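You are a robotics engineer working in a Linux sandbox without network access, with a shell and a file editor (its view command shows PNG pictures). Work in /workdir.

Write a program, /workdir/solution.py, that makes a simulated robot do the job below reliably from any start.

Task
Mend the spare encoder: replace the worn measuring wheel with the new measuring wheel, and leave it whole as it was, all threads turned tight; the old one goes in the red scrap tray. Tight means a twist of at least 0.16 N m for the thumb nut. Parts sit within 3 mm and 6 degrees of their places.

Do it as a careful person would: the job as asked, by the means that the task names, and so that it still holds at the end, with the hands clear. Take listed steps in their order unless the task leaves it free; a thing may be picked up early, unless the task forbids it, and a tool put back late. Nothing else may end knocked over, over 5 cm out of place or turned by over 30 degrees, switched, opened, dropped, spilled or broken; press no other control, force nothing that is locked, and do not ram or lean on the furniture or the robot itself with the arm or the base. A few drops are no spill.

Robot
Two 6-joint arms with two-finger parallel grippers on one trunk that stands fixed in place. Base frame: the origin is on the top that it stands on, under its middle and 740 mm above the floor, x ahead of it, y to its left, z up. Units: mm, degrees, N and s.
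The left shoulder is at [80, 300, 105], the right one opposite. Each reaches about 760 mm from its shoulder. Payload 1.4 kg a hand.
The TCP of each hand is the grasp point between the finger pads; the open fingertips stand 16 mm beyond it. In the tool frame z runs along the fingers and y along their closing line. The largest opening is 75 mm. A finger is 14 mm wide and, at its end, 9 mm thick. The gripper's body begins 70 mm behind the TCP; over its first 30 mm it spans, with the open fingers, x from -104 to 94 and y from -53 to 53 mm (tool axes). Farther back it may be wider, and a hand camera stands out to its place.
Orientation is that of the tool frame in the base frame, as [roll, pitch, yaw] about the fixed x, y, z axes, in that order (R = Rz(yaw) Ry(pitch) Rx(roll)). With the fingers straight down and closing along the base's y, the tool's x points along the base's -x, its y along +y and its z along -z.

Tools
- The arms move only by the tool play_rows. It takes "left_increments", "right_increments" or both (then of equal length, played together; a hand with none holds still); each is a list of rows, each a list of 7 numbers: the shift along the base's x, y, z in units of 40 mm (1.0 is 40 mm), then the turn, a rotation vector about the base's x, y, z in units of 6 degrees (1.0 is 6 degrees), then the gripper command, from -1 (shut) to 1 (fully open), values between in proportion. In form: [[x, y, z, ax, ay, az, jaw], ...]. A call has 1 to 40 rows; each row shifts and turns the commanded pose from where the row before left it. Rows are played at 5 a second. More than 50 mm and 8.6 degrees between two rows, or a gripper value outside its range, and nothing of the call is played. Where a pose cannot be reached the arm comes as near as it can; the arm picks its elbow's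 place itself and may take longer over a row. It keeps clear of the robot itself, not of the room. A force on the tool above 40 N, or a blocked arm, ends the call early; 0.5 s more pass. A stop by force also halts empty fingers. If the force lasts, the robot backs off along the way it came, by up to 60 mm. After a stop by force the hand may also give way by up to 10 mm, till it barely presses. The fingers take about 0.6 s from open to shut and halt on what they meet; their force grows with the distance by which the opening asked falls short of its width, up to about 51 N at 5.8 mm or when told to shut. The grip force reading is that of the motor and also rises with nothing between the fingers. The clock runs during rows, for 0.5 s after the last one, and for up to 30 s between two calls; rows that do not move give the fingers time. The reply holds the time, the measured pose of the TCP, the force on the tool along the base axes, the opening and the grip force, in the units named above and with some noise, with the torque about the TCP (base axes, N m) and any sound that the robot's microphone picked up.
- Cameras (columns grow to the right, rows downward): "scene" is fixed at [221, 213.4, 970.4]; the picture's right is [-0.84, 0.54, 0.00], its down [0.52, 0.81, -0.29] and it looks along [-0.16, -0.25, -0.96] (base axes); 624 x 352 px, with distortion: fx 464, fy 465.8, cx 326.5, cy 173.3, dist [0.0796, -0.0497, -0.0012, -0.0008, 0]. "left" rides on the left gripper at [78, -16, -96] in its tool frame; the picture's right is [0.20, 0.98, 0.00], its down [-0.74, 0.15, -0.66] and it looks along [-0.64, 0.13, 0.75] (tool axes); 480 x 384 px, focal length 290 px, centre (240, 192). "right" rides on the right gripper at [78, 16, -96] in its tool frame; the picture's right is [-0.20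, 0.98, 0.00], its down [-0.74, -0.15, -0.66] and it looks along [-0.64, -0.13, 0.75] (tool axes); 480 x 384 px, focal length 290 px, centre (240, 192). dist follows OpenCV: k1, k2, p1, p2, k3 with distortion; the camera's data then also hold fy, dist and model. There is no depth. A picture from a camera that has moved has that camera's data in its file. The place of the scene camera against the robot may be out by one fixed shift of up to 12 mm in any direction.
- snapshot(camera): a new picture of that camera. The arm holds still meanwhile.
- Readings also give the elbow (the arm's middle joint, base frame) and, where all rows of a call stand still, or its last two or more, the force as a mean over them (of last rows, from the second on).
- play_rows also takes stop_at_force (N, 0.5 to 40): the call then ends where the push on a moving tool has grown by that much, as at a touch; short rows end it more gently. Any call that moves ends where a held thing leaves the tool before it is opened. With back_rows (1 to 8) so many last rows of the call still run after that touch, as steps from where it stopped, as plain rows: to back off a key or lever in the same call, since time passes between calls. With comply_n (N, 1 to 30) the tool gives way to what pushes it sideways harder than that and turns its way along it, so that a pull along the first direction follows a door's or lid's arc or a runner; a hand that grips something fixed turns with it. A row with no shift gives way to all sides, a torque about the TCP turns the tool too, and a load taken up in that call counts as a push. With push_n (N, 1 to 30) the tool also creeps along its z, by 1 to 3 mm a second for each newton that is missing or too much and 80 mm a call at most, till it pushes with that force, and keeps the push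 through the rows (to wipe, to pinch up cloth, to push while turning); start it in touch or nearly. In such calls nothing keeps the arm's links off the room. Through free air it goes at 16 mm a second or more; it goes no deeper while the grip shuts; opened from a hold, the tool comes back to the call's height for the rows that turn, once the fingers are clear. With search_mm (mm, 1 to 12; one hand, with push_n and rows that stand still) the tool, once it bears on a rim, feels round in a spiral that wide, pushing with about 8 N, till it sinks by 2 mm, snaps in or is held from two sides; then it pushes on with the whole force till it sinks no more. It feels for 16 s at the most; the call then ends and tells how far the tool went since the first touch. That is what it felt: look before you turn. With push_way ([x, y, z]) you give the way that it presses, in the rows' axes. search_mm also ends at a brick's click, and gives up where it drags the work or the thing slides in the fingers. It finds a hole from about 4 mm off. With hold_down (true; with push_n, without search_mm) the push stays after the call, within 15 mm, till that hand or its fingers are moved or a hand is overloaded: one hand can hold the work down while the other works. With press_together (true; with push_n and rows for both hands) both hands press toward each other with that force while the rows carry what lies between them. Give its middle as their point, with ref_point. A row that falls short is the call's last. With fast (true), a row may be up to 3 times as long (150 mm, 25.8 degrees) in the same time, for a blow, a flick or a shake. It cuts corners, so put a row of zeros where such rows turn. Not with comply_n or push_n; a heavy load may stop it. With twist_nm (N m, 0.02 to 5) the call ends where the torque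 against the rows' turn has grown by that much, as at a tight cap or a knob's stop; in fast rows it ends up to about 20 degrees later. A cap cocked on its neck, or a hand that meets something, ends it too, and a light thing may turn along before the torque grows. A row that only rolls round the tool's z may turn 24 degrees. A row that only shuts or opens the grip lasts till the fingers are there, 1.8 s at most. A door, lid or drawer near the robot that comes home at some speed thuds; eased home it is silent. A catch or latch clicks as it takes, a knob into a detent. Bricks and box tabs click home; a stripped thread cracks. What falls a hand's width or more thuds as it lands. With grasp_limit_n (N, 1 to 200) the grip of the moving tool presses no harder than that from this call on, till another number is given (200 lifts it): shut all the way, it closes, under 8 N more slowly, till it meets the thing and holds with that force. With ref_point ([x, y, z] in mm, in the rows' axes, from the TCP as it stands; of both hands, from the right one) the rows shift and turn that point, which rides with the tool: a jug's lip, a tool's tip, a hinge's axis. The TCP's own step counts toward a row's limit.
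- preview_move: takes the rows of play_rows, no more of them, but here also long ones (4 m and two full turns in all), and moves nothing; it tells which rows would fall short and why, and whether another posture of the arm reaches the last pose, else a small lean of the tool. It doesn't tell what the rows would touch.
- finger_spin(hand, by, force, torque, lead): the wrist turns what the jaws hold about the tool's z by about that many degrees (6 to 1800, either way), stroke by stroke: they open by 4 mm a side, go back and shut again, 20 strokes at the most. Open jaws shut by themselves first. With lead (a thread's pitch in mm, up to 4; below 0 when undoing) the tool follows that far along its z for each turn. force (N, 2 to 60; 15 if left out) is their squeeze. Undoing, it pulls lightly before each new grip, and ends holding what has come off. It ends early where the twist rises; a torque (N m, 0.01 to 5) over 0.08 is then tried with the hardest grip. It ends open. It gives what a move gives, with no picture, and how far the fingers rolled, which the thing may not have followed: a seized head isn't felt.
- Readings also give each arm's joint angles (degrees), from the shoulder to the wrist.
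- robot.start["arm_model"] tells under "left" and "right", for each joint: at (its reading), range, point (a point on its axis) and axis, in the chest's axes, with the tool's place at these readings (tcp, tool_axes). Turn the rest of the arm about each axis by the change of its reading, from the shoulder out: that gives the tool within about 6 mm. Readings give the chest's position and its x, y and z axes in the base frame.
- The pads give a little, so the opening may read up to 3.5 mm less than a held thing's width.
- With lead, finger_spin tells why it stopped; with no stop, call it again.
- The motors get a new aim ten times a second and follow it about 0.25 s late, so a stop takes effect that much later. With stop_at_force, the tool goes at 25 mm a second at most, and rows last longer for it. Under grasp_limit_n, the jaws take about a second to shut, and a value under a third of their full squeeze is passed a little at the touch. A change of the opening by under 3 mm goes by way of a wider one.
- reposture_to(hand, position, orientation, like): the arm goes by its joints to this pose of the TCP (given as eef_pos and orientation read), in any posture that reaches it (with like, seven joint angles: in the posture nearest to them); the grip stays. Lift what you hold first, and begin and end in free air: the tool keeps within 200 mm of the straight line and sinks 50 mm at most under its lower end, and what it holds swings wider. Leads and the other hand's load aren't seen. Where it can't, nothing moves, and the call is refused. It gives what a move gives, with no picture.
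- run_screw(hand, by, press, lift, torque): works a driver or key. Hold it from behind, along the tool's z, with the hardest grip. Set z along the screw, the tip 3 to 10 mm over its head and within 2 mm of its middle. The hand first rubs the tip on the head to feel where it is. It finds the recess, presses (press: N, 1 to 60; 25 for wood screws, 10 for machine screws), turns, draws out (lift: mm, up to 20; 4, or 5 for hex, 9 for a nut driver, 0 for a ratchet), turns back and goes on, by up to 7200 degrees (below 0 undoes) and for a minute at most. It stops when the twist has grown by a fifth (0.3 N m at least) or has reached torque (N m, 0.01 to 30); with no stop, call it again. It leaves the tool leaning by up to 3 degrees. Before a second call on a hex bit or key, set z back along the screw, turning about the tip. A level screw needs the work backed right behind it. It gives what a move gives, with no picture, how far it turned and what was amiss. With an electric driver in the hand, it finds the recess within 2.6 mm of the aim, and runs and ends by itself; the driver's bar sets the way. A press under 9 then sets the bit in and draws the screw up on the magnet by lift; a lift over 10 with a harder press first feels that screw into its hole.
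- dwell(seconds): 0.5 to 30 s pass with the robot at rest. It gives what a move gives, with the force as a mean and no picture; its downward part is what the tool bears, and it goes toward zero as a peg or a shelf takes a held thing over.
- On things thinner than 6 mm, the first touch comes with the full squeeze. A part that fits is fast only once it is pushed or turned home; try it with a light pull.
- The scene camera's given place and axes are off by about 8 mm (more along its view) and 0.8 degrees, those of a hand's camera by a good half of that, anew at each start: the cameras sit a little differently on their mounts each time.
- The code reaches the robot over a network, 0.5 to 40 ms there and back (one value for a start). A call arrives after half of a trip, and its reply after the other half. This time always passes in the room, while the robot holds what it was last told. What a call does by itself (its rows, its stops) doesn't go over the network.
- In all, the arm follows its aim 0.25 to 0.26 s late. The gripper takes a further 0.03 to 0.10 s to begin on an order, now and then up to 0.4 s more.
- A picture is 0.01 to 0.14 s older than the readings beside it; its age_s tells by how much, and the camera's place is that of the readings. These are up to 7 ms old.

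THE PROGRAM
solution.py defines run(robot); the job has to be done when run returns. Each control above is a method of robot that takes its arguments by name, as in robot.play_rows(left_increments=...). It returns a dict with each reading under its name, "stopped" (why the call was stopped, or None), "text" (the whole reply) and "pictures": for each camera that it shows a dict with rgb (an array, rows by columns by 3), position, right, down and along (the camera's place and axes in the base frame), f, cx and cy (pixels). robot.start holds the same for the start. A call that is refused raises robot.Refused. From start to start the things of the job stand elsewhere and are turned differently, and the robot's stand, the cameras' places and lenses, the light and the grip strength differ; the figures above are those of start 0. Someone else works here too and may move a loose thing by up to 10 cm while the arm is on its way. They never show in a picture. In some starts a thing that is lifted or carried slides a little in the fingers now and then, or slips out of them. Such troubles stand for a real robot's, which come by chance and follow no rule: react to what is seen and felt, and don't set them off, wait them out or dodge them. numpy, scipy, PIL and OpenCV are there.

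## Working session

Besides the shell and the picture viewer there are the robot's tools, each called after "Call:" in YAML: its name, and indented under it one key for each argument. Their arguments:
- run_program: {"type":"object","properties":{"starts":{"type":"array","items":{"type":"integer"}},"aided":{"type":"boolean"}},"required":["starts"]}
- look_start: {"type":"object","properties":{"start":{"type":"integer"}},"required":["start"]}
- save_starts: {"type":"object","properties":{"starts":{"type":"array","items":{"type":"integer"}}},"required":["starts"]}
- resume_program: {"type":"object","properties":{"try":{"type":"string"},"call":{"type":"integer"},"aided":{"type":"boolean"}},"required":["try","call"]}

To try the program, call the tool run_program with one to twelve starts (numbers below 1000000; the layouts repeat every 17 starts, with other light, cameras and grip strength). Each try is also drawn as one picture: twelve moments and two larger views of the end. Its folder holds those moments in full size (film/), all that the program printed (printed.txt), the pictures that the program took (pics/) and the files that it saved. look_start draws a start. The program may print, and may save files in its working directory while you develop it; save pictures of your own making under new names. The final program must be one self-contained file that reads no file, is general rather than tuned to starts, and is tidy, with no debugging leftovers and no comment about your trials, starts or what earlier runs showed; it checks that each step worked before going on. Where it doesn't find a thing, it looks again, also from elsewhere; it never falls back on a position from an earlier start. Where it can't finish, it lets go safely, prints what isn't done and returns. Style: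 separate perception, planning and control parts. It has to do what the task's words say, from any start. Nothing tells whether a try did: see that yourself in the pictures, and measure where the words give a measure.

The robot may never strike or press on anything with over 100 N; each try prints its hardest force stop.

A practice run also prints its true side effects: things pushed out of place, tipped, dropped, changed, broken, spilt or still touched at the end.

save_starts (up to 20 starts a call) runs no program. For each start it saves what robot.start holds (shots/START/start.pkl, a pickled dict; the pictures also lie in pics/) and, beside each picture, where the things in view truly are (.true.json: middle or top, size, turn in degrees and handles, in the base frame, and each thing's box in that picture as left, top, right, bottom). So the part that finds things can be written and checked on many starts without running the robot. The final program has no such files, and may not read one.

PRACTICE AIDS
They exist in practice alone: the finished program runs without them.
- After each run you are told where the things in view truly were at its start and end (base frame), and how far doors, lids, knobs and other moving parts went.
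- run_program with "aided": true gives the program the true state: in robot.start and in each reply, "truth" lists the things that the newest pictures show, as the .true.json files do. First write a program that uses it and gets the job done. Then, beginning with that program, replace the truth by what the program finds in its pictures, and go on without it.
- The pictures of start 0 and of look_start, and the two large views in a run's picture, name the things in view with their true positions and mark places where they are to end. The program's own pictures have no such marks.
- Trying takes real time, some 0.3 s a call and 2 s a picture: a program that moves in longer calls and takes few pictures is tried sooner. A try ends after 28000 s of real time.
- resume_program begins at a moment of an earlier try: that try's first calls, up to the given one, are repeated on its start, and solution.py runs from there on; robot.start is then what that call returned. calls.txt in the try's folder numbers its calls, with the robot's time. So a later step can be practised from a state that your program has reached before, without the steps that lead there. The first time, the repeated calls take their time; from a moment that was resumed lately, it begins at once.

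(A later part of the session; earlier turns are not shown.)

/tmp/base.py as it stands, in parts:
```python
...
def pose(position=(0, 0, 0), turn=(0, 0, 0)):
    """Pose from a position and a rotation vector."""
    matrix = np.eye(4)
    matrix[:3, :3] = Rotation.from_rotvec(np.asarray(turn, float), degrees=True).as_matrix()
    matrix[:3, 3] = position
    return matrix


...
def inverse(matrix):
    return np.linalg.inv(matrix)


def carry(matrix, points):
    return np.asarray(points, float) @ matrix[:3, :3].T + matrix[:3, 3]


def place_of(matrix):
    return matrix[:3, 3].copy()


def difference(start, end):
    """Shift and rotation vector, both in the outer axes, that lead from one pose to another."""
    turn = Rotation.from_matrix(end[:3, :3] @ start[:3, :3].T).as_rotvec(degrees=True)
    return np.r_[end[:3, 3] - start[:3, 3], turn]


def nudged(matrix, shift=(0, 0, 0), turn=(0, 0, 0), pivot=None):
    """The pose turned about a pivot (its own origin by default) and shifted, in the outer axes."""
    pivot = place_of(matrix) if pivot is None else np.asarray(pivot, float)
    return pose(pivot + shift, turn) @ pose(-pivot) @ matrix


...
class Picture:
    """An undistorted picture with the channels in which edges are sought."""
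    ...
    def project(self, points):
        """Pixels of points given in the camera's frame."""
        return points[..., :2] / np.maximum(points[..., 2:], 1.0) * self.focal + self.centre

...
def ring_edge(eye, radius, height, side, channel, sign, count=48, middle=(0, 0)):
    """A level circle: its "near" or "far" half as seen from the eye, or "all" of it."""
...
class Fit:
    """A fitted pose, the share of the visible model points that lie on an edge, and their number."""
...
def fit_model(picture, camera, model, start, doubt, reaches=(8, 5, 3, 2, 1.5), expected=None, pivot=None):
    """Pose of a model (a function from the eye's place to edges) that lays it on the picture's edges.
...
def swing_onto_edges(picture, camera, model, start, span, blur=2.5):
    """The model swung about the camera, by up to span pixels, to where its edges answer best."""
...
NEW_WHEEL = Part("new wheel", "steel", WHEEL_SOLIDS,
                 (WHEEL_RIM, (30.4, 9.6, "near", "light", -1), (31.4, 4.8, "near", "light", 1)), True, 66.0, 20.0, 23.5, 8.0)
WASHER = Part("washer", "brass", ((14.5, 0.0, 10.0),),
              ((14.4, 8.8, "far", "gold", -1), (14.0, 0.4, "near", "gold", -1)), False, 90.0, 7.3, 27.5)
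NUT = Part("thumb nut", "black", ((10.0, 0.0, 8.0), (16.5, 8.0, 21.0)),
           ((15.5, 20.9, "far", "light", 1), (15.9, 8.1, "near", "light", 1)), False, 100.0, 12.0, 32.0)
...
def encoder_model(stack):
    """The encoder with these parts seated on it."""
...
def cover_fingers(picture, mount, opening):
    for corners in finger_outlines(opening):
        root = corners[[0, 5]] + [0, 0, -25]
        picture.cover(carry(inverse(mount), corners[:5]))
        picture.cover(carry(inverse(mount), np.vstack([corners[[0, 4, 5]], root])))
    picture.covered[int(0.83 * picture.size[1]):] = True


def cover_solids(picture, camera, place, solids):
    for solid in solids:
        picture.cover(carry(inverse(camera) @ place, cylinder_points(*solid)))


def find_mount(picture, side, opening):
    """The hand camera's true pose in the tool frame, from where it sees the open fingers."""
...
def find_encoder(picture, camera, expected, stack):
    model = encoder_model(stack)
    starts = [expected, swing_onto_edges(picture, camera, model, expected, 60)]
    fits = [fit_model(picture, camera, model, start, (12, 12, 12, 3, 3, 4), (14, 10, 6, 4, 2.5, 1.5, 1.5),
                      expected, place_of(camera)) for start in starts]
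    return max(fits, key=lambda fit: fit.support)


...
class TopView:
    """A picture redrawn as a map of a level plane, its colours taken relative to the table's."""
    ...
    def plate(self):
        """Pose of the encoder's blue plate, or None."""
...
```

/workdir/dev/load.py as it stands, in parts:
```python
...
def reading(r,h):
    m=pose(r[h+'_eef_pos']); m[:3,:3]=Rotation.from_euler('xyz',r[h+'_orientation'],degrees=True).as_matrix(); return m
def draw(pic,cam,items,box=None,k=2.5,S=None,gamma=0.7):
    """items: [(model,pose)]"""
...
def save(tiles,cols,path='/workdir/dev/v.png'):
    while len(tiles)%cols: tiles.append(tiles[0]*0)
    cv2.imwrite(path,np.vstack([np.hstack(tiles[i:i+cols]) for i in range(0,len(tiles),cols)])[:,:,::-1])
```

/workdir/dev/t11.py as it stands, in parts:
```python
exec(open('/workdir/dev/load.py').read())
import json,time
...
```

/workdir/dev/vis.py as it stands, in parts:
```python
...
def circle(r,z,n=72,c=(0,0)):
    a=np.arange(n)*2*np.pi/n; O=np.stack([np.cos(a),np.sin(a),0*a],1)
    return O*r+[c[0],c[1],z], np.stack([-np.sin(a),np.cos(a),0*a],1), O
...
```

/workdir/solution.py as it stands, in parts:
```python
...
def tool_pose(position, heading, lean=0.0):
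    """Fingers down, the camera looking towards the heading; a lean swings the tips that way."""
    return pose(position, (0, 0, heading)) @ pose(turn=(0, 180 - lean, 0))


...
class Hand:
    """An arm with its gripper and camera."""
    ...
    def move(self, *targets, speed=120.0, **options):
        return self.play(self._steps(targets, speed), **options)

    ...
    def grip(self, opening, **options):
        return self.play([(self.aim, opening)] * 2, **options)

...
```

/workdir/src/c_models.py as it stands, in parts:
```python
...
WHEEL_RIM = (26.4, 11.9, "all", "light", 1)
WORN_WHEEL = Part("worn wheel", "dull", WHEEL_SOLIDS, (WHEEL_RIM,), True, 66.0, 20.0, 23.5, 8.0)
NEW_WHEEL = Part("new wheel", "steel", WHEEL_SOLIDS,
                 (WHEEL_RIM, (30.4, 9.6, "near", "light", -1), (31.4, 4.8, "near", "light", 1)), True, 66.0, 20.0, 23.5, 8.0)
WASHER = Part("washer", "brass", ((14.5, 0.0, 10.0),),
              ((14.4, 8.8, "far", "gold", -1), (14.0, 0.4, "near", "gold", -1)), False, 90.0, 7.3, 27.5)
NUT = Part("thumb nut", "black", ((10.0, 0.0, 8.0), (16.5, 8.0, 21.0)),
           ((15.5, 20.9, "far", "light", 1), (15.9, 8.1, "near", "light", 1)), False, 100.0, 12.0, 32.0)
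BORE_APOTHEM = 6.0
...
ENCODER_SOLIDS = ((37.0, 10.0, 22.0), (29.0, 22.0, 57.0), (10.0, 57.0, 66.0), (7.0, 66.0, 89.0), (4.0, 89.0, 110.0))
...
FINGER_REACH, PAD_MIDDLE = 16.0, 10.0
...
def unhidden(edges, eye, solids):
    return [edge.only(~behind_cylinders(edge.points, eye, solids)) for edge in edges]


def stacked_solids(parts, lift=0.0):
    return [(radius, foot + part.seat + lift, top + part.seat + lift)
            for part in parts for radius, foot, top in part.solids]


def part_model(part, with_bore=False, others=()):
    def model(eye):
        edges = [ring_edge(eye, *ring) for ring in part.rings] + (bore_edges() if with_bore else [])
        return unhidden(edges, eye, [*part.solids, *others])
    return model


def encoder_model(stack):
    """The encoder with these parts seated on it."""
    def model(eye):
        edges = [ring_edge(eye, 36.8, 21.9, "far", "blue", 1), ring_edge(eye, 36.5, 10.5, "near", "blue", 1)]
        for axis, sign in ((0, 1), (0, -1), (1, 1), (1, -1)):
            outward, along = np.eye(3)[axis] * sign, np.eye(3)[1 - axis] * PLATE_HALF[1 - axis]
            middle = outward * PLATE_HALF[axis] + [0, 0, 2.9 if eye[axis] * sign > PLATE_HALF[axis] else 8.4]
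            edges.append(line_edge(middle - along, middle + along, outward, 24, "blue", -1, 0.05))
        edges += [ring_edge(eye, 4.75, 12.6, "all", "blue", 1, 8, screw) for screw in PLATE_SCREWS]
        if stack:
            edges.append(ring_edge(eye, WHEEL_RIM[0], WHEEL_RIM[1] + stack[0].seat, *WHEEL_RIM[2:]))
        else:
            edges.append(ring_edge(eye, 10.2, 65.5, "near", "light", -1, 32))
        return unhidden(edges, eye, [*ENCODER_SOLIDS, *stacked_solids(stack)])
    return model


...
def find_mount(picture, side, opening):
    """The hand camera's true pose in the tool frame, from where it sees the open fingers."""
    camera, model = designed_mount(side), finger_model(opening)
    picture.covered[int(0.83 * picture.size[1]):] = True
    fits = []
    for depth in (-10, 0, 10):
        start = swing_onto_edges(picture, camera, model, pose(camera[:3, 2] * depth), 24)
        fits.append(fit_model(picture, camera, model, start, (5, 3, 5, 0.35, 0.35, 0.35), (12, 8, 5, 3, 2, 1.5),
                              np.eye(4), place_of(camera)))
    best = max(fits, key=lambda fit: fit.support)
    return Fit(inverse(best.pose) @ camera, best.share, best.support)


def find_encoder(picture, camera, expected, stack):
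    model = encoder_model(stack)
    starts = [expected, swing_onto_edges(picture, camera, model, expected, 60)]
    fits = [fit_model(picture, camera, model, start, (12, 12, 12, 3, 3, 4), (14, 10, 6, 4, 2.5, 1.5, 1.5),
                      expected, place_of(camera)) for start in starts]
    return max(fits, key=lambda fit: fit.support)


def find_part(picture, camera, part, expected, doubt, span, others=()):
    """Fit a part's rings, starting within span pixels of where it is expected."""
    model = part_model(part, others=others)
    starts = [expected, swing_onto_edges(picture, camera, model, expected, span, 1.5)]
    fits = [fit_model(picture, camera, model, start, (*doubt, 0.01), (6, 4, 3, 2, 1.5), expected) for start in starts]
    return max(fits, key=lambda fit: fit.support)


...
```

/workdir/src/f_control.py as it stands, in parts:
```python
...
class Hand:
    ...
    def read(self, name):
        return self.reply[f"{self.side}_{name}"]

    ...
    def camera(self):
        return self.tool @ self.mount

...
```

Call:
run_program:
  starts: [6]
  aided: true

```text
start 6: the program ran to its end; ended at 6 s after 234 calls; force stops 0; side effects: none; picture: runs/016_start6/film.png
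truly, at the start (base frame, mm): new measuring wheel middle [122.0, 191.0, 12.0], turned -83.0 degrees; clamp washer middle [130.0, 30.0, 95.0], turned -90.0 degrees; thumb nut middle [130.0, 30.0, 111.0], turned -90.0 degrees; worn measuring wheel middle [130.0, 30.0, 78.0], turned -90.0 degrees; red scrap tray top [222.0, -146.0, 4.0], turned -88.0 degrees; scrap tray middle [222.0, -146.0, 14.0], turned -88.0 degrees
truly, at the end (base frame, mm): new measuring wheel middle [122.0, 191.0, 12.0], turned -83.0 degrees; clamp washer middle [130.0, 30.0, 95.0], turned -90.0 degrees; thumb nut middle [130.0, 30.0, 111.0], turned -90.0 degrees; worn measuring wheel middle [130.0, 30.0, 78.0], turned -90.0 degrees; red scrap tray top [222.0, -146.0, 4.0], turned -88.0 degrees; scrap tray middle [222.0, -146.0, 14.0], turned -88.0 degrees
0  0 0 0 1 1 1 3 . . . 0 0 0
130  0 1 1 1 1 9 3 . . . 9 1 0
140  0 1 1 1 3 9 . . . . . 1 0
0 left hand would fall short: row 3, 4 (row 3: the arm would meet the robot's body; short by 53.0 mm and 4.0 degrees; no clear posture reaches the last pose from here)
1 left hand would fall short: row 4 (row 4: the arm would meet the robot's body; short by 43.0 mm and 0.0 degrees; no clear posture reaches the last pose from here)
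2 left hand would fall short: row 3, 4 (row 3: the arm would meet the robot's body; short by 10.0 mm and 1.0 degrees; no clear posture reaches the last pose from here; it does with the tool turned by [5.0, 14.0, 0.0] degrees about the base axes)
3 left hand would fall short: row 4 (row 4: the arm would meet the robot's body; short by 24.0 mm and 0.0 degrees; no clear posture reaches the last pose from here; it does with the tool turned by [15.0, 1.0, 1.0] degrees about the base axes)
4 left hand would fall short: row 4 (row 4: the arm would meet the robot's body; short by 43.0 mm and 0.0 degrees; no clear posture reaches the last pose from here; it does with the tool turned by [-6.0, 14.0, -1.0] degrees about the base axes)
5 every row is in reach
6 left hand would fall short: row 4 (row 4: the arm would meet the robot's body; short by 15.0 mm and 0.0 degrees; another posture of the arm reaches the last pose)
7 left hand would fall short: row 3, 4 (row 3: the arm would meet the robot's body; short by 6.0 mm and 1.0 degrees; no clear posture reaches the last pose from here; it does with the tool turned by [-5.0, 29.0, -4.0] degrees about the base axes)
8 left hand would fall short: row 3, 4 (row 3: the arm would meet the robot's body; short by 16.0 mm and 0.0 degrees; no clear posture reaches the last pose from here; it does with the tool turned by [29.0, -8.0, 0.0] degrees about the base axes)
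9 left hand would fall short: row 4 (row 4: the arm would meet the robot's body; short by 42.0 mm and 0.0 degrees; no clear posture reaches the last pose from here; it does with the tool turned by [-11.0, 11.0, 0.0] degrees about the base axes)
10 left hand would fall short: row 4 (row 4: the arm would meet the robot's body; short by 44.0 mm and 0.0 degrees; no clear posture reaches the last pose from here; it does with the tool turned by [14.0, -4.0, -2.0] degrees about the base axes)
11 left hand would fall short: row 3, 4 (row 3: the arm would meet the robot's body; short by 5.0 mm and 0.0 degrees; another posture of the arm reaches the last pose)
```

```bash
cd /workdir && head -22 runs/016_start6/printed.txt
```

```text
lean 8
90  0 0 0 0 0 0 0 1 2 0 0 0 0
100  0 0 0 0 0 0 0 3 4 2 0 0 0
110  0 0 0 0 1 0 0 3 . 2 0 0 0
120  0 0 0 0 1 0 2 3 . 3 0 0 0
130  0 1 1 1 1 2 2 3 . 6 0 1 0
140  0 1 1 1 1 7 2 . . . 4 1 1
lean 0
90  0 0 0 0 0 0 0 1 2 2 0 0 0
100  0 0 0 0 1 0 0 3 . 7 0 0 0
110  0 0 0 0 1 0 8 3 . 2 0 0 0
120  0 0 0 1 1 0 2 . . 9 0 0 0
130  0 1 1 1 1 9 3 . . . 1 1 0
140  0 1 1 1 1 3 3 . . . 9 1 0
lean -10
90  0 0 0 0 0 0 0 1 . 2 0 0 0
100  0 0 0 0 1 0 0 . . 7 0 0 0
110  0 0 0 0 1 1 10 . . 11 0 0 0
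120  0 0 0 1 1 1 3 . . . 0 0 0
130  0 1 1 1 1 9 3 . . . 9 1 0
140  0 1 1 1 3 9 . . . . . 1 0
0 left hand would fall short: row 3, 4 (row 3: the arm would meet the robot's body; short by 53.0 mm and 4.0 degrees; no clear posture reaches the last pose from here)
```

```bash
cd /workdir && cat src/[a-y]_*.py > solution.py && cat >> solution.py <<'E'


def run(robot):
    import pickle
    L, R = Hand(robot, "left"), Hand(robot, "right"); out = []
    R.move(tool_pose((300, -200, 230), 70, 75))
    for opening in (75, 41, 0):
        for heading in (0, -90):
            L.asked_opening = opening
            L.move(tool_pose((260, 150, 90), heading)); L.grip(opening)
            p = robot.snapshot(camera="right")["pictures"]["right"]
            out.append((L.reading, opening, p, robot.snapshot(camera="scene")["pictures"]["scene"]))
    pickle.dump(out, open("out.pkl", "wb"))
E
```

```text
(no output)
```

Call:
run_program:
  starts: [6]
  aided: true

```text
start 6: the program ran to its end; ended at 26 s after 25 calls; force stops 0; side effects: none; picture: runs/017_start6/film.png
truly, at the start (base frame, mm): new measuring wheel middle [122.0, 191.0, 12.0], turned -83.0 degrees; clamp washer middle [130.0, 30.0, 95.0], turned -90.0 degrees; thumb nut middle [130.0, 30.0, 111.0], turned -90.0 degrees; worn measuring wheel middle [130.0, 30.0, 78.0], turned -90.0 degrees; red scrap tray top [222.0, -146.0, 4.0], turned -88.0 degrees; scrap tray middle [222.0, -146.0, 14.0], turned -88.0 degrees
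truly, at the end (base frame, mm): new measuring wheel middle [122.0, 191.0, 12.0], turned -83.0 degrees; clamp washer middle [130.0, 30.0, 95.0], turned -90.0 degrees; thumb nut middle [130.0, 30.0, 111.0], turned -90.0 degrees; worn measuring wheel middle [130.0, 30.0, 78.0], turned -90.0 degrees; red scrap tray top [222.0, -146.0, 4.0], turned -88.0 degrees; scrap tray middle [222.0, -146.0, 14.0], turned -88.0 degrees
```

```bash
cd /workdir && cat > dev/t20.py <<'E'
exec(open('/workdir/dev/load.py').read())
out=pickle.load(open('runs/017_start6/out.pkl','rb')); tiles=[]
for i in (0,2,4,1,3,5):
    T,op,p,s=out[i]; pic=Picture(p); im=(255*(pic.rgb/255)**0.6).astype(np.uint8)
    cam=pic.stated_pose
    ax=1 if i%2 else 0
    c=pic.project(carry(inverse(cam)@T,[0,0,-90])); h=110; k=480/(2*h); o=c-h
    im=cv2.warpAffine(im,np.array([[k,0,-o[0]*k],[0,k,-o[1]*k]]),(480,480),flags=cv2.INTER_CUBIC)
    for a in range(-100,101,50):
        for z in range(-200,1,50):
            q=np.zeros(3); q[ax]=a; q[2]=z
            px=(pic.project(carry(inverse(cam)@T,q))-o)*k
            cv2.circle(im,tuple(px.round().astype(int)),2,(0,255,0) if a>=0 else (255,0,0),-1)
    cv2.putText(im,f"open {op} grid {'xy'[ax]}z",(3,14),0,0.5,(0,0,255)); tiles.append(im)
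save(tiles,3)
E
python3 dev/t20.py
```

```text
(no output)
```

View /workdir/dev/v.png

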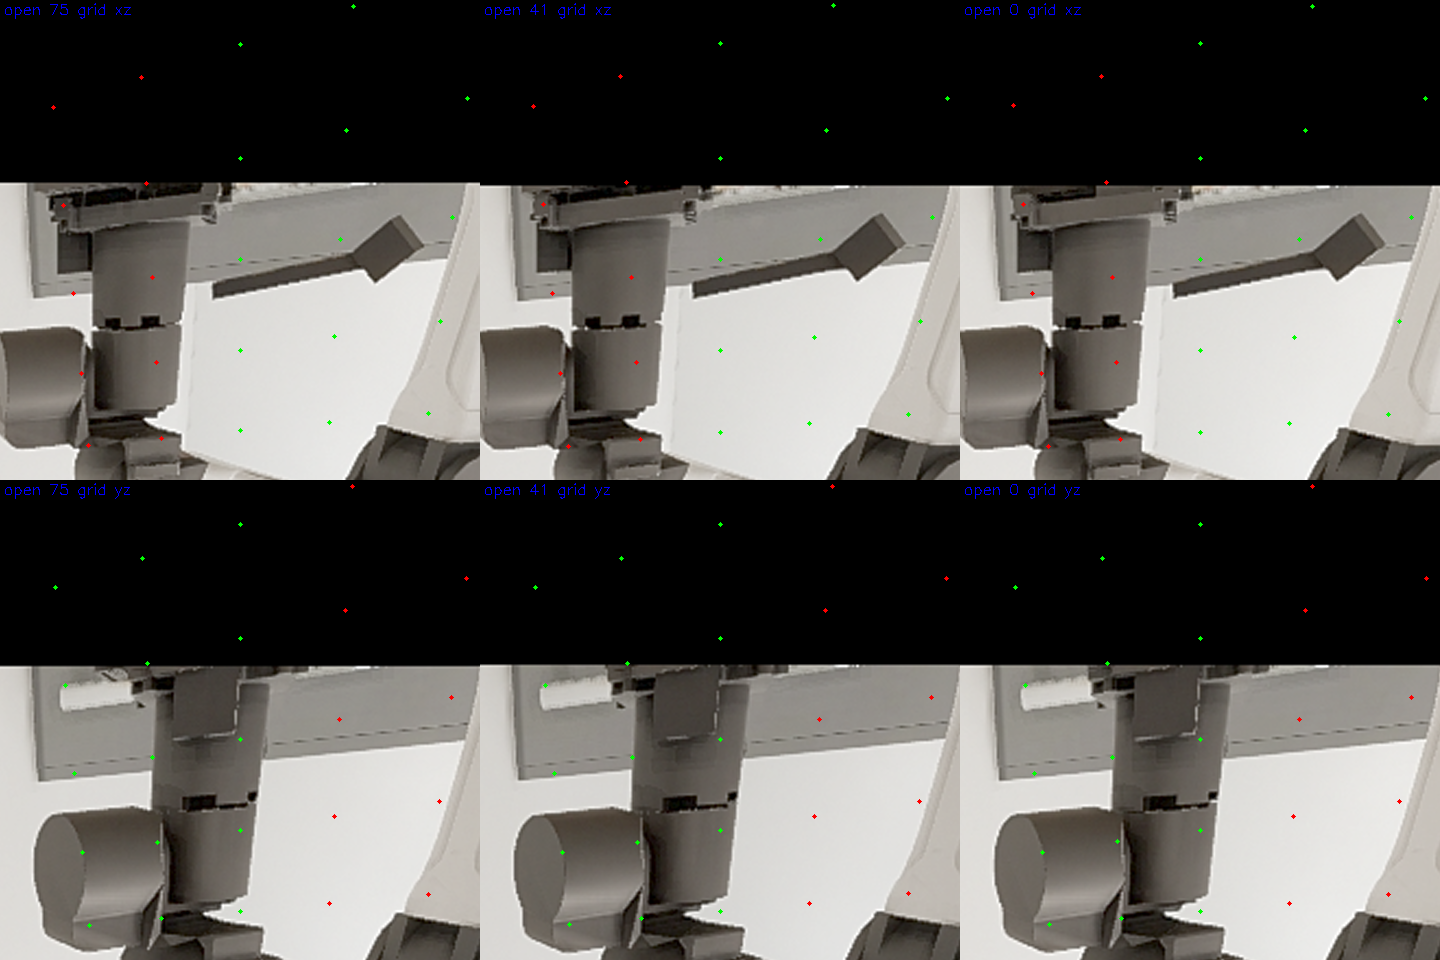

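```bash
cd /workdir && for s in 0 3 7 10; do echo == $s; grep -A4 "look<sight_encoder" runs/015_start$s/trace.txt | grep "look<sight_enc\|## fix\|## held\|## seated" | awk '/^[0-9]/{printf "\n%s %s ",$1,substr($2,20,22);next}{printf "%s",$0}' | tail -n 9 | cut -c1-220; echo; done
```

```text
== 0
221 bring_over_stud<slide_ ## held new wheel 0.87 61 [ 3.1  0.1 29.6] [-7.9 -0. ]## fix [ 6.7 -3.8 -3.1  0.7 -1.  -0.4] 0.95 84
224 bring_over_stud<slide_ ## held new wheel 0.84 59 [ 3.1  0.  29.6] [-8.  0.]## fix [ 6.2 -3.8 -3.3  0.8 -0.8 -0.6] 0.93 76
245 slide_on<do ## fix [ 5.6 -4.  -3.1  0.9 -0.9 -0.6] 0.97 116## seated [ 0.1 -0.1 -0.2] 0.9634146341463414
268 bring_over_stud<slide_ ## held washer 1.0 30 [ 1.2  0.  16.1] [-3.6 -0.7]## fix [ 7.  -4.6 -3.7  1.  -0.8 -0.5] 0.97 113
270 bring_over_stud<slide_ ## held washer 0.93 28 [ 0.9  0.1 16.5] [-2.8 -1. ]## fix [ 6.6 -4.4 -3.3  0.9 -0.8 -0.4] 0.95 110
283 slide_on<do ## fix [ 6.3 -4.7 -3.3  0.8 -0.8 -0.5] 0.96 112## seated [ 0.7 -0.7 -1.7] 0.9375
303 bring_over_stud<screw_ ## held thumb nut 0.84 27 [ 0.1  0.2 23. ] [-1.2 -0.8]## fix [ 6.8 -3.9 -3.1  1.  -1.1 -0.6] 0.98 143
306 bring_over_stud<screw_ ## held thumb nut 0.85 28 [-0.3  0.3 23.3] [-0.4 -0.8]## fix [ 6.2 -4.3 -2.6  1.  -0.8 -0.7] 0.97 149
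379 screw_on<do ## fix [ 6.2 -5.4 -3.4  0.6 -0.8 -0.5] 0.97 113## seated [-0.1  0.2  0.7] 0.6875

== 3
250 bring_over_stud<slide_ ## held new wheel 0.93 66 [ 2.7 -0.  28.9] [-7.1  0.3]## fix [ 1.3  4.6 -4.2  0.4 -1.4 -2.1] 0.95 82
252 bring_over_stud<slide_ ## held new wheel 0.93 66 [ 2.7 -0.  28.9] [-7.2  0.2]## fix [ 3.2  2.8 -3.7  1.2 -0.7 -1.8] 0.95 90
275 slide_on<do ## fix [ 7.1  0.5 -4.   2.   0.9 -1.9] 0.62 77## seated [ 1.9 -0.8 -0.3] 0.9634146341463414
294 bring_over_stud<slide_ ## held washer 0.97 28 [-0.2 -0.7 15.1] [-4.1  1.5]## fix [ 8.   0.4 -3.6  2.3  1.  -1.8] 0.64 76
297 bring_over_stud<slide_ ## held washer 0.97 28 [-0.3 -0.8 15.2] [-4.3  1.7]## fix [ 7.1  0.4 -3.6  2.4  0.8 -1.7] 0.66 78
318 slide_on<do ## fix [ 7.9  0.6 -3.6  2.2  0.7 -1.7] 0.65 77## seated [ 1.8 -0.6  0.6] 0.8863636363636364
337 bring_over_stud<screw_ ## held thumb nut 0.88 29 [-2.3 -0.1 22.3] [-1.5  1.1]## fix [ 8.4  3.5 -3.4  0.8  1.5 -1.7] 0.78 126
340 bring_over_stud<screw_ ## held thumb nut 0.94 31 [-2.3 -0.2 22.2] [-1.3  1.3]## fix [ 7.3  3.  -3.1  1.2  1.6 -1.8] 0.79 131
414 screw_on<do ## fix [ 9.5  1.2 -4.   1.5  1.1 -1.8] 0.69 79## seated [1.8 1.2 2.7] 0.6875

== 7
424 bring_over_stud<slide_ ## held new wheel 0.53 36 [-1.4  0.5 33.4] [ 7.2 -4.1]## fix [-12.3  18.3  -7.6   2.6   1.8   0.4] 0.97 67
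426 bring_over_stud<slide_ ## held new wheel 0.53 36 [-1.1 -0.2 31.4] [ 5.3 -2.3]## fix [-11.8  17.9  -7.2   2.6   1.9   0.4] 0.98 63
450 slide_on<do ## fix [-9.4 16.3 -7.6  3.3  3.1  0.3] 0.93 82## seated [-0.1  0.1  0.1] 0.8648648648648649
469 bring_over_stud<slide_ ## held washer 0.97 28 [-0.1 -0.4 15.1] [-1.5 -0.2]## fix [-7.1 17.  -6.5  3.7  3.   1.1] 0.93 103
472 bring_over_stud<slide_ ## held washer 0.93 27 [-0.5 -0.4 15.6] [-0.6  0. ]## fix [-7.  17.2 -6.5  3.7  2.9  1. ] 0.95 105
490 slide_on<do ## fix [-8.2 16.2 -6.1  3.7  2.7  0.9] 0.95 106## seated [-0.9  0.7  2.1] 0.8958333333333334
509 bring_over_stud<screw_ ## held thumb nut 0.85 28 [-0.7  0.  21.1] [-0.  -0.3]## fix [-8.1 16.1 -4.6  3.2  3.2  0.9] 0.96 133
512 bring_over_stud<screw_ ## held thumb nut 0.88 29 [-0.8  0.  21.2] [ 0.1 -0.2]## fix [-3.9 15.9 -4.7  3.3  5.2  0.7] 0.71 98
587 screw_on<do ## fix [-7.4 15.9 -6.4  3.7  2.8  1.1] 0.96 104## seated [-0.5  0.9  2.3] 0.6458333333333334

== 10
247 bring_over_stud<slide_ ## held new wheel 0.91 62 [ 2.8  0.4 29.6] [-7.4 -0.9]## fix [-3.1  6.1 -3.8  0.6 -0.7  1.1] 0.98 80
250 bring_over_stud<slide_ ## held new wheel 0.93 64 [ 2.8  0.4 29.6] [-7.5 -0.8]## fix [-3.3  6.1 -3.5  0.7 -0.7  1.1] 0.96 75
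269 slide_on<do ## fix [-3.3  5.5 -3.6  0.9 -0.5  1.1] 0.97 112## seated [ 0.1 -0.1 -0.1] 0.95
289 bring_over_stud<slide_ ## held washer 0.97 29 [ 1.2 -0.3 14.7] [-1.9 -0.9]## fix [-3.1  5.1 -3.7  1.2 -0.6  1.2] 0.91 102
291 bring_over_stud<slide_ ## held washer 0.93 28 [ 1.7 -0.3 14.1] [-2.9 -1.6]## fix [-4.4  5.1 -4.   1.2 -0.7  1. ] 0.95 107
313 slide_on<do ## fix [-3.8  5.6 -3.7  0.8 -0.3  1. ] 0.97 103## seated [0.4 0.5 0.8] 0.8541666666666666
333 bring_over_stud<screw_ ## held thumb nut 0.85 28 [-1.   0.  22.5] [-0.6 -0.1]## fix [-1.6  6.  -3.2  0.7 -0.5  1.1] 0.98 136
336 bring_over_stud<screw_ ## held thumb nut 0.82 27 [-1.5  0.  22.9] [-0.3  0.3]## fix [ 2.5  6.5 -3.5  0.6  1.6  1.1] 0.74 107
414 screw_on<do ## fix [-2.9  5.  -3.9  0.5 -0.6  1.2] 0.95 110## seated [-0.4  0.9  1.9] 0.7083333333333334
```

```bash
cd /workdir && cat > dev/t21.py <<'E'
exec(open('/workdir/dev/load.py').read())
def ctx(run,i):
    L=pickle.load(open(f'runs/{run}/log.pkl','rb')); n,k,o=L[i]; side=k['camera']
    last=[x[2] for x in L[:i] if 'left_eef_pos' in x[2]][-1]
    mount=find_mount(Picture(L[0][2]['pictures'][side]),side,75.0).pose
    pic=Picture(o['pictures'][side]); cover_fingers(pic,mount,last[side+'_grip_width'])
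    return pic,reading(last,side),mount,o.get('truth')
if __name__=='__main__':
  tiles=[]
  for run,i,err,stack in (('015_start3',275,[3.2,2.8,-3.7,1.2,-.7,-1.8],[NEW_WHEEL]),('015_start7',512,[-8.1,16.1,-4.6,3.2,3.2,.9],[NEW_WHEEL,WASHER]),('015_start10',336,[-1.6,6,-3.2,.7,-.5,1.1],[NEW_WHEEL,WASHER])):
    pic,T,mount,tr=ctx(run,i)
    L=pickle.load(open(f'runs/{run}/log.pkl','rb')); sp=Picture(L[1][2]['pictures']['scene']); enc=TopView(sp,sp.stated_pose,10).plate()
    cam=nudged(T,err[:3],err[3:])@mount
    if len(stack)>1: cover_solids(pic,mount,pose((-1,0,22),(0,180,0)),NUT.solids)
    fit=find_encoder(pic,cam,enc,stack); print(fit.share,fit.support,difference(enc,fit.pose))
    tiles.append(draw(pic,cam,[(encoder_model(stack),fit.pose),(encoder_model(stack),enc)],box=(240,130,130),S=520))
  save(tiles,3)
E
python3 dev/t21.py
```

```text
0.616 77 [-0.14  0.44  0.69 -0.87 -1.61  0.07]
0.7101449275362319 98 [ 0.54 -0.07  0.04 -0.12 -1.99  0.18]
0.7430555555555556 107 [ 0.93 -0.24  0.38  0.13 -2.14  0.04]
```

View /workdir/dev/v.png

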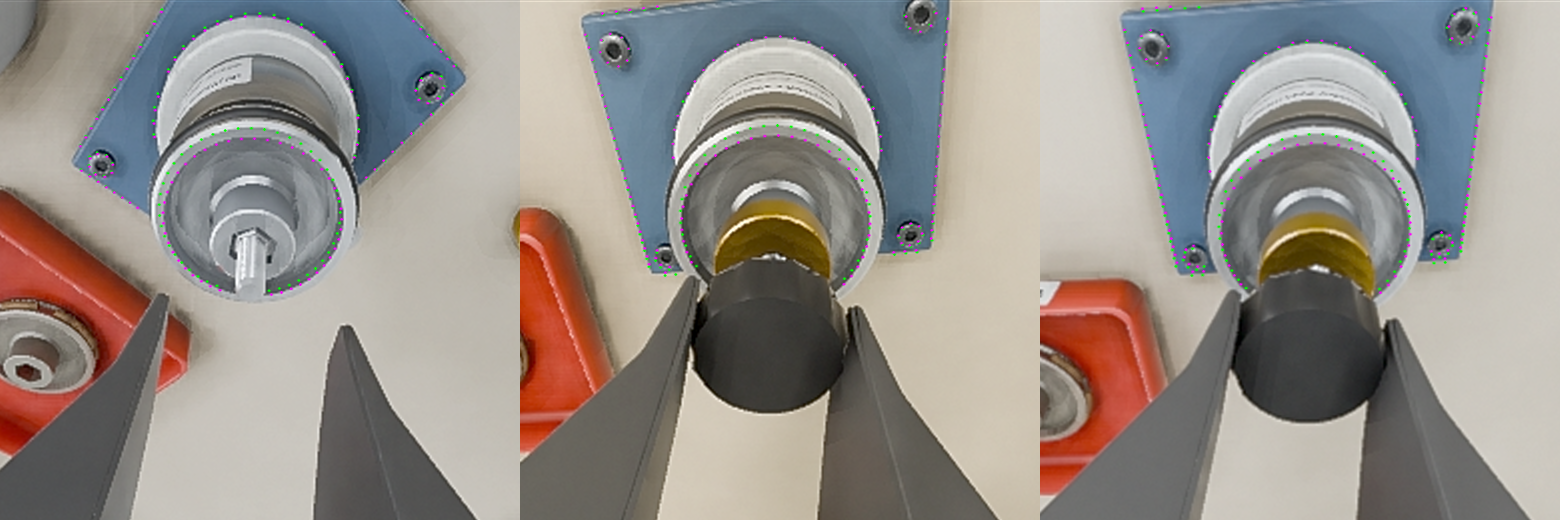

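```bash
cd /workdir && cp -r src src_v1 && python3 - <<'E'
import re
p='src/c_models.py'; s=open(p).read()
s=s.replace('''(WHEEL_RIM,), True, 66.0, 20.0, 23.5, 8.0)''','''(WHEEL_RIM,), True, 66.0, 20.0, 24.0, 8.0)''')
s=s.replace('''                 (WHEEL_RIM, (30.4, 9.6, "near", "light", -1), (31.4, 4.8, "near", "light", 1)), True, 66.0, 20.0, 23.5, 8.0)''','''                 (WHEEL_RIM, (30.4, 9.6, "near", "light", -1), (31.4, 4.8, "near", "light", 1)), True, 66.0, 20.0, 24.0, 8.0)''')
s=s.replace("False, 90.0, 7.3, 27.5)","False, 90.0, 7.3, 29.0)").replace("False, 100.0, 12.0, 32.0)","False, 100.0, 12.0, 33.5)")
a=s.index("def stacked_solids"); b=s.index("def part_model")
s=s[:a]+'''def encoder_solids(stack):
    """The cylinders of the encoder and of the (part, height) pairs on its spindle."""
    return [*ENCODER_SOLIDS, *((radius, foot + height, top + height)
                               for part, height in stack for radius, foot, top in part.solids)]


'''+s[b:]
a=s.index("        if stack:\n"); b=s.index("    return model\n\n\ndef cover_fingers")
s=s[:a]+'''        if stack:
            wheel, height = stack[0]
            edges += [ring_edge(eye, radius, level + height, *kind) for radius, level, *kind in wheel.rings[:2]]
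        else:
            edges.append(ring_edge(eye, 10.2, 65.5, "near", "light", -1, 32))
        return unhidden(edges, eye, encoder_solids(stack))
'''+s[b:]
s=s.replace('"""The encoder with these parts seated on it."""','"""The encoder with these (part, height) pairs on its spindle."""')
a=s.index("def find_encoder"); b=s.index("def find_part")
s=s[:a]+'''def best_of(fits):
    return max(fits, key=lambda fit: fit.support)


def find_encoder(picture, camera, expected, stack):
    """Fit the encoder coarsely, then again from tilted starts, since the wheel's rings are easily confused."""
    model = encoder_model(stack)

    def fit(start, reaches):
        return fit_model(picture, camera, model, start, (12, 12, 12, 3, 3, 4), reaches, expected, place_of(camera))

    coarse = best_of(fit(start, (14, 10, 6, 4, 2.5, 1.5, 1.5))
                     for start in (expected, swing_onto_edges(picture, camera, model, expected, 60)))
    starts = [expected] + [nudged(coarse.pose, turn=tilt * camera[:3, 0]) for tilt in (-2, 2)]
    return best_of([coarse] + [fit(start, (3, 2, 1.5, 1.5)) for start in starts])


'''+s[b:]
s=s.replace('''    best = max(fits, key=lambda fit: fit.support)
    return Fit(inverse''','''    best = best_of(fits)
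    return Fit(inverse''')
s=s.replace('''    fits = [fit_model(picture, camera, model, start, (*doubt, 0.01), (6, 4, 3, 2, 1.5), expected) for start in starts]
    return max(fits, key=lambda fit: fit.support)
''','''    return best_of(fit_model(picture, camera, model, start, (*doubt, 0.01), (6, 4, 3, 2, 1.5), expected)
                   for start in starts)


def find_held(picture, mount, part, hold):
    """A part's pose in the tool frame; it may have slid or swung between the pads."""
    def fit(swing, span):
        expected = nudged(hold, turn=(0, swing, 0), pivot=(0, 0, PAD_MIDDLE))
        model = part_model(part)
        return best_of(fit_model(picture, mount, model, start, (3, 0.7, 2, 1.5, 5, 0.01), (6, 4, 3, 2, 1.5), expected,
                                 (0, 0, PAD_MIDDLE))
                       for start in (expected, swing_onto_edges(picture, mount, model, expected, span, 1.5)))

    steady = fit(0, 16)
    return steady if steady.share > 0.8 else best_of([steady] + [fit(swing, 24) for swing in (-40, -26, -13, 13, 26, 40)])
''')
open(p,'w').write(s)
E
cat > dev/t22.py <<'E'
exec(open('/workdir/dev/t21.py').read().split("if __name__")[0])
tiles=[]
for run,i,err,stack in (('015_start3',275,[3.2,2.8,-3.7,1.2,-.7,-1.8],[NEW_WHEEL]),('015_start3',294,[7,0.5,-4,2,.9,-1.9],[NEW_WHEEL]),('015_start7',512,[-8.1,16.1,-4.6,3.2,3.2,.9],[NEW_WHEEL,WASHER]),('015_start10',336,[-1.6,6,-3.2,.7,-.5,1.1],[NEW_WHEEL,WASHER])):
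    pic,T,mount,tr=ctx(run,i); stack=[(p,p.seat) for p in stack]
    L=pickle.load(open(f'runs/{run}/log.pkl','rb')); sp=Picture(L[1][2]['pictures']['scene']); enc=TopView(sp,sp.stated_pose,10).plate()
    cam=nudged(T,err[:3],err[3:])@mount
    if len(stack)>1: cover_solids(pic,mount,pose((-1,0,22),(0,180,0)),NUT.solids)
    fit=find_encoder(pic,cam,enc,stack); print(fit.share,fit.support,difference(enc,fit.pose))
for run,i,part in (('015_start7',421,NEW_WHEEL),('015_start7',424,NEW_WHEEL),('015_start7',426,NEW_WHEEL),('015_start7',469,WASHER),('015_start3',294,WASHER),('015_start10',291,WASHER),('015_start3',337,NUT)):
    pic,T,mount,tr=ctx(run,i)
    hold=inverse(tool_pose((0,0,part.grip_height),0,part.grip_lean)@pose((0,0,-10)))
    fit=find_held(pic,mount,part,hold); print(part.name,round(fit.share,2),fit.support,difference(hold,fit.pose))
    tiles.append(draw(pic,mount,[(part_model(part),fit.pose)],box=(240,150,90),S=360))
save(tiles,4)
E
python3 dev/t22.py
```

```text
0.9586206896551724 139 [-0.06  0.47  0.38 -0.12  0.03 -0.09]
0.903448275862069 131 [-0.87 -0.18 -0.05  0.52  1.53 -0.3 ]
0.9869281045751634 151 [ 0.09 -0.03  0.2   0.12  0.13 -0.01]
0.9685534591194969 154 [ 0.49 -0.24  0.4  -0.04 -0.12  0.06]
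new wheel 0.9 63 [ 2.68  0.89  0.17 -2.6  -0.43  0.  ]
new wheel 1.0 60 [ -5.62  -0.66   0.45   1.41 -26.54   0.  ]
new wheel 0.98 51 [ -5.64  -0.73   0.39   1.86 -27.16  -0.21]
washer 0.97 28 [-0.59 -0.3  -1.55 -0.17  0.35 -0.  ]
washer 0.97 28 [-0.6  -0.62 -1.82  0.99  2.88 -0.  ]
washer 0.83 25 [ 0.52 -0.13 -1.74 -0.4   0.06 -0.  ]
thumb nut 0.88 29 [-1.95 -0.14 -0.2   0.73  1.58 -0.  ]
```

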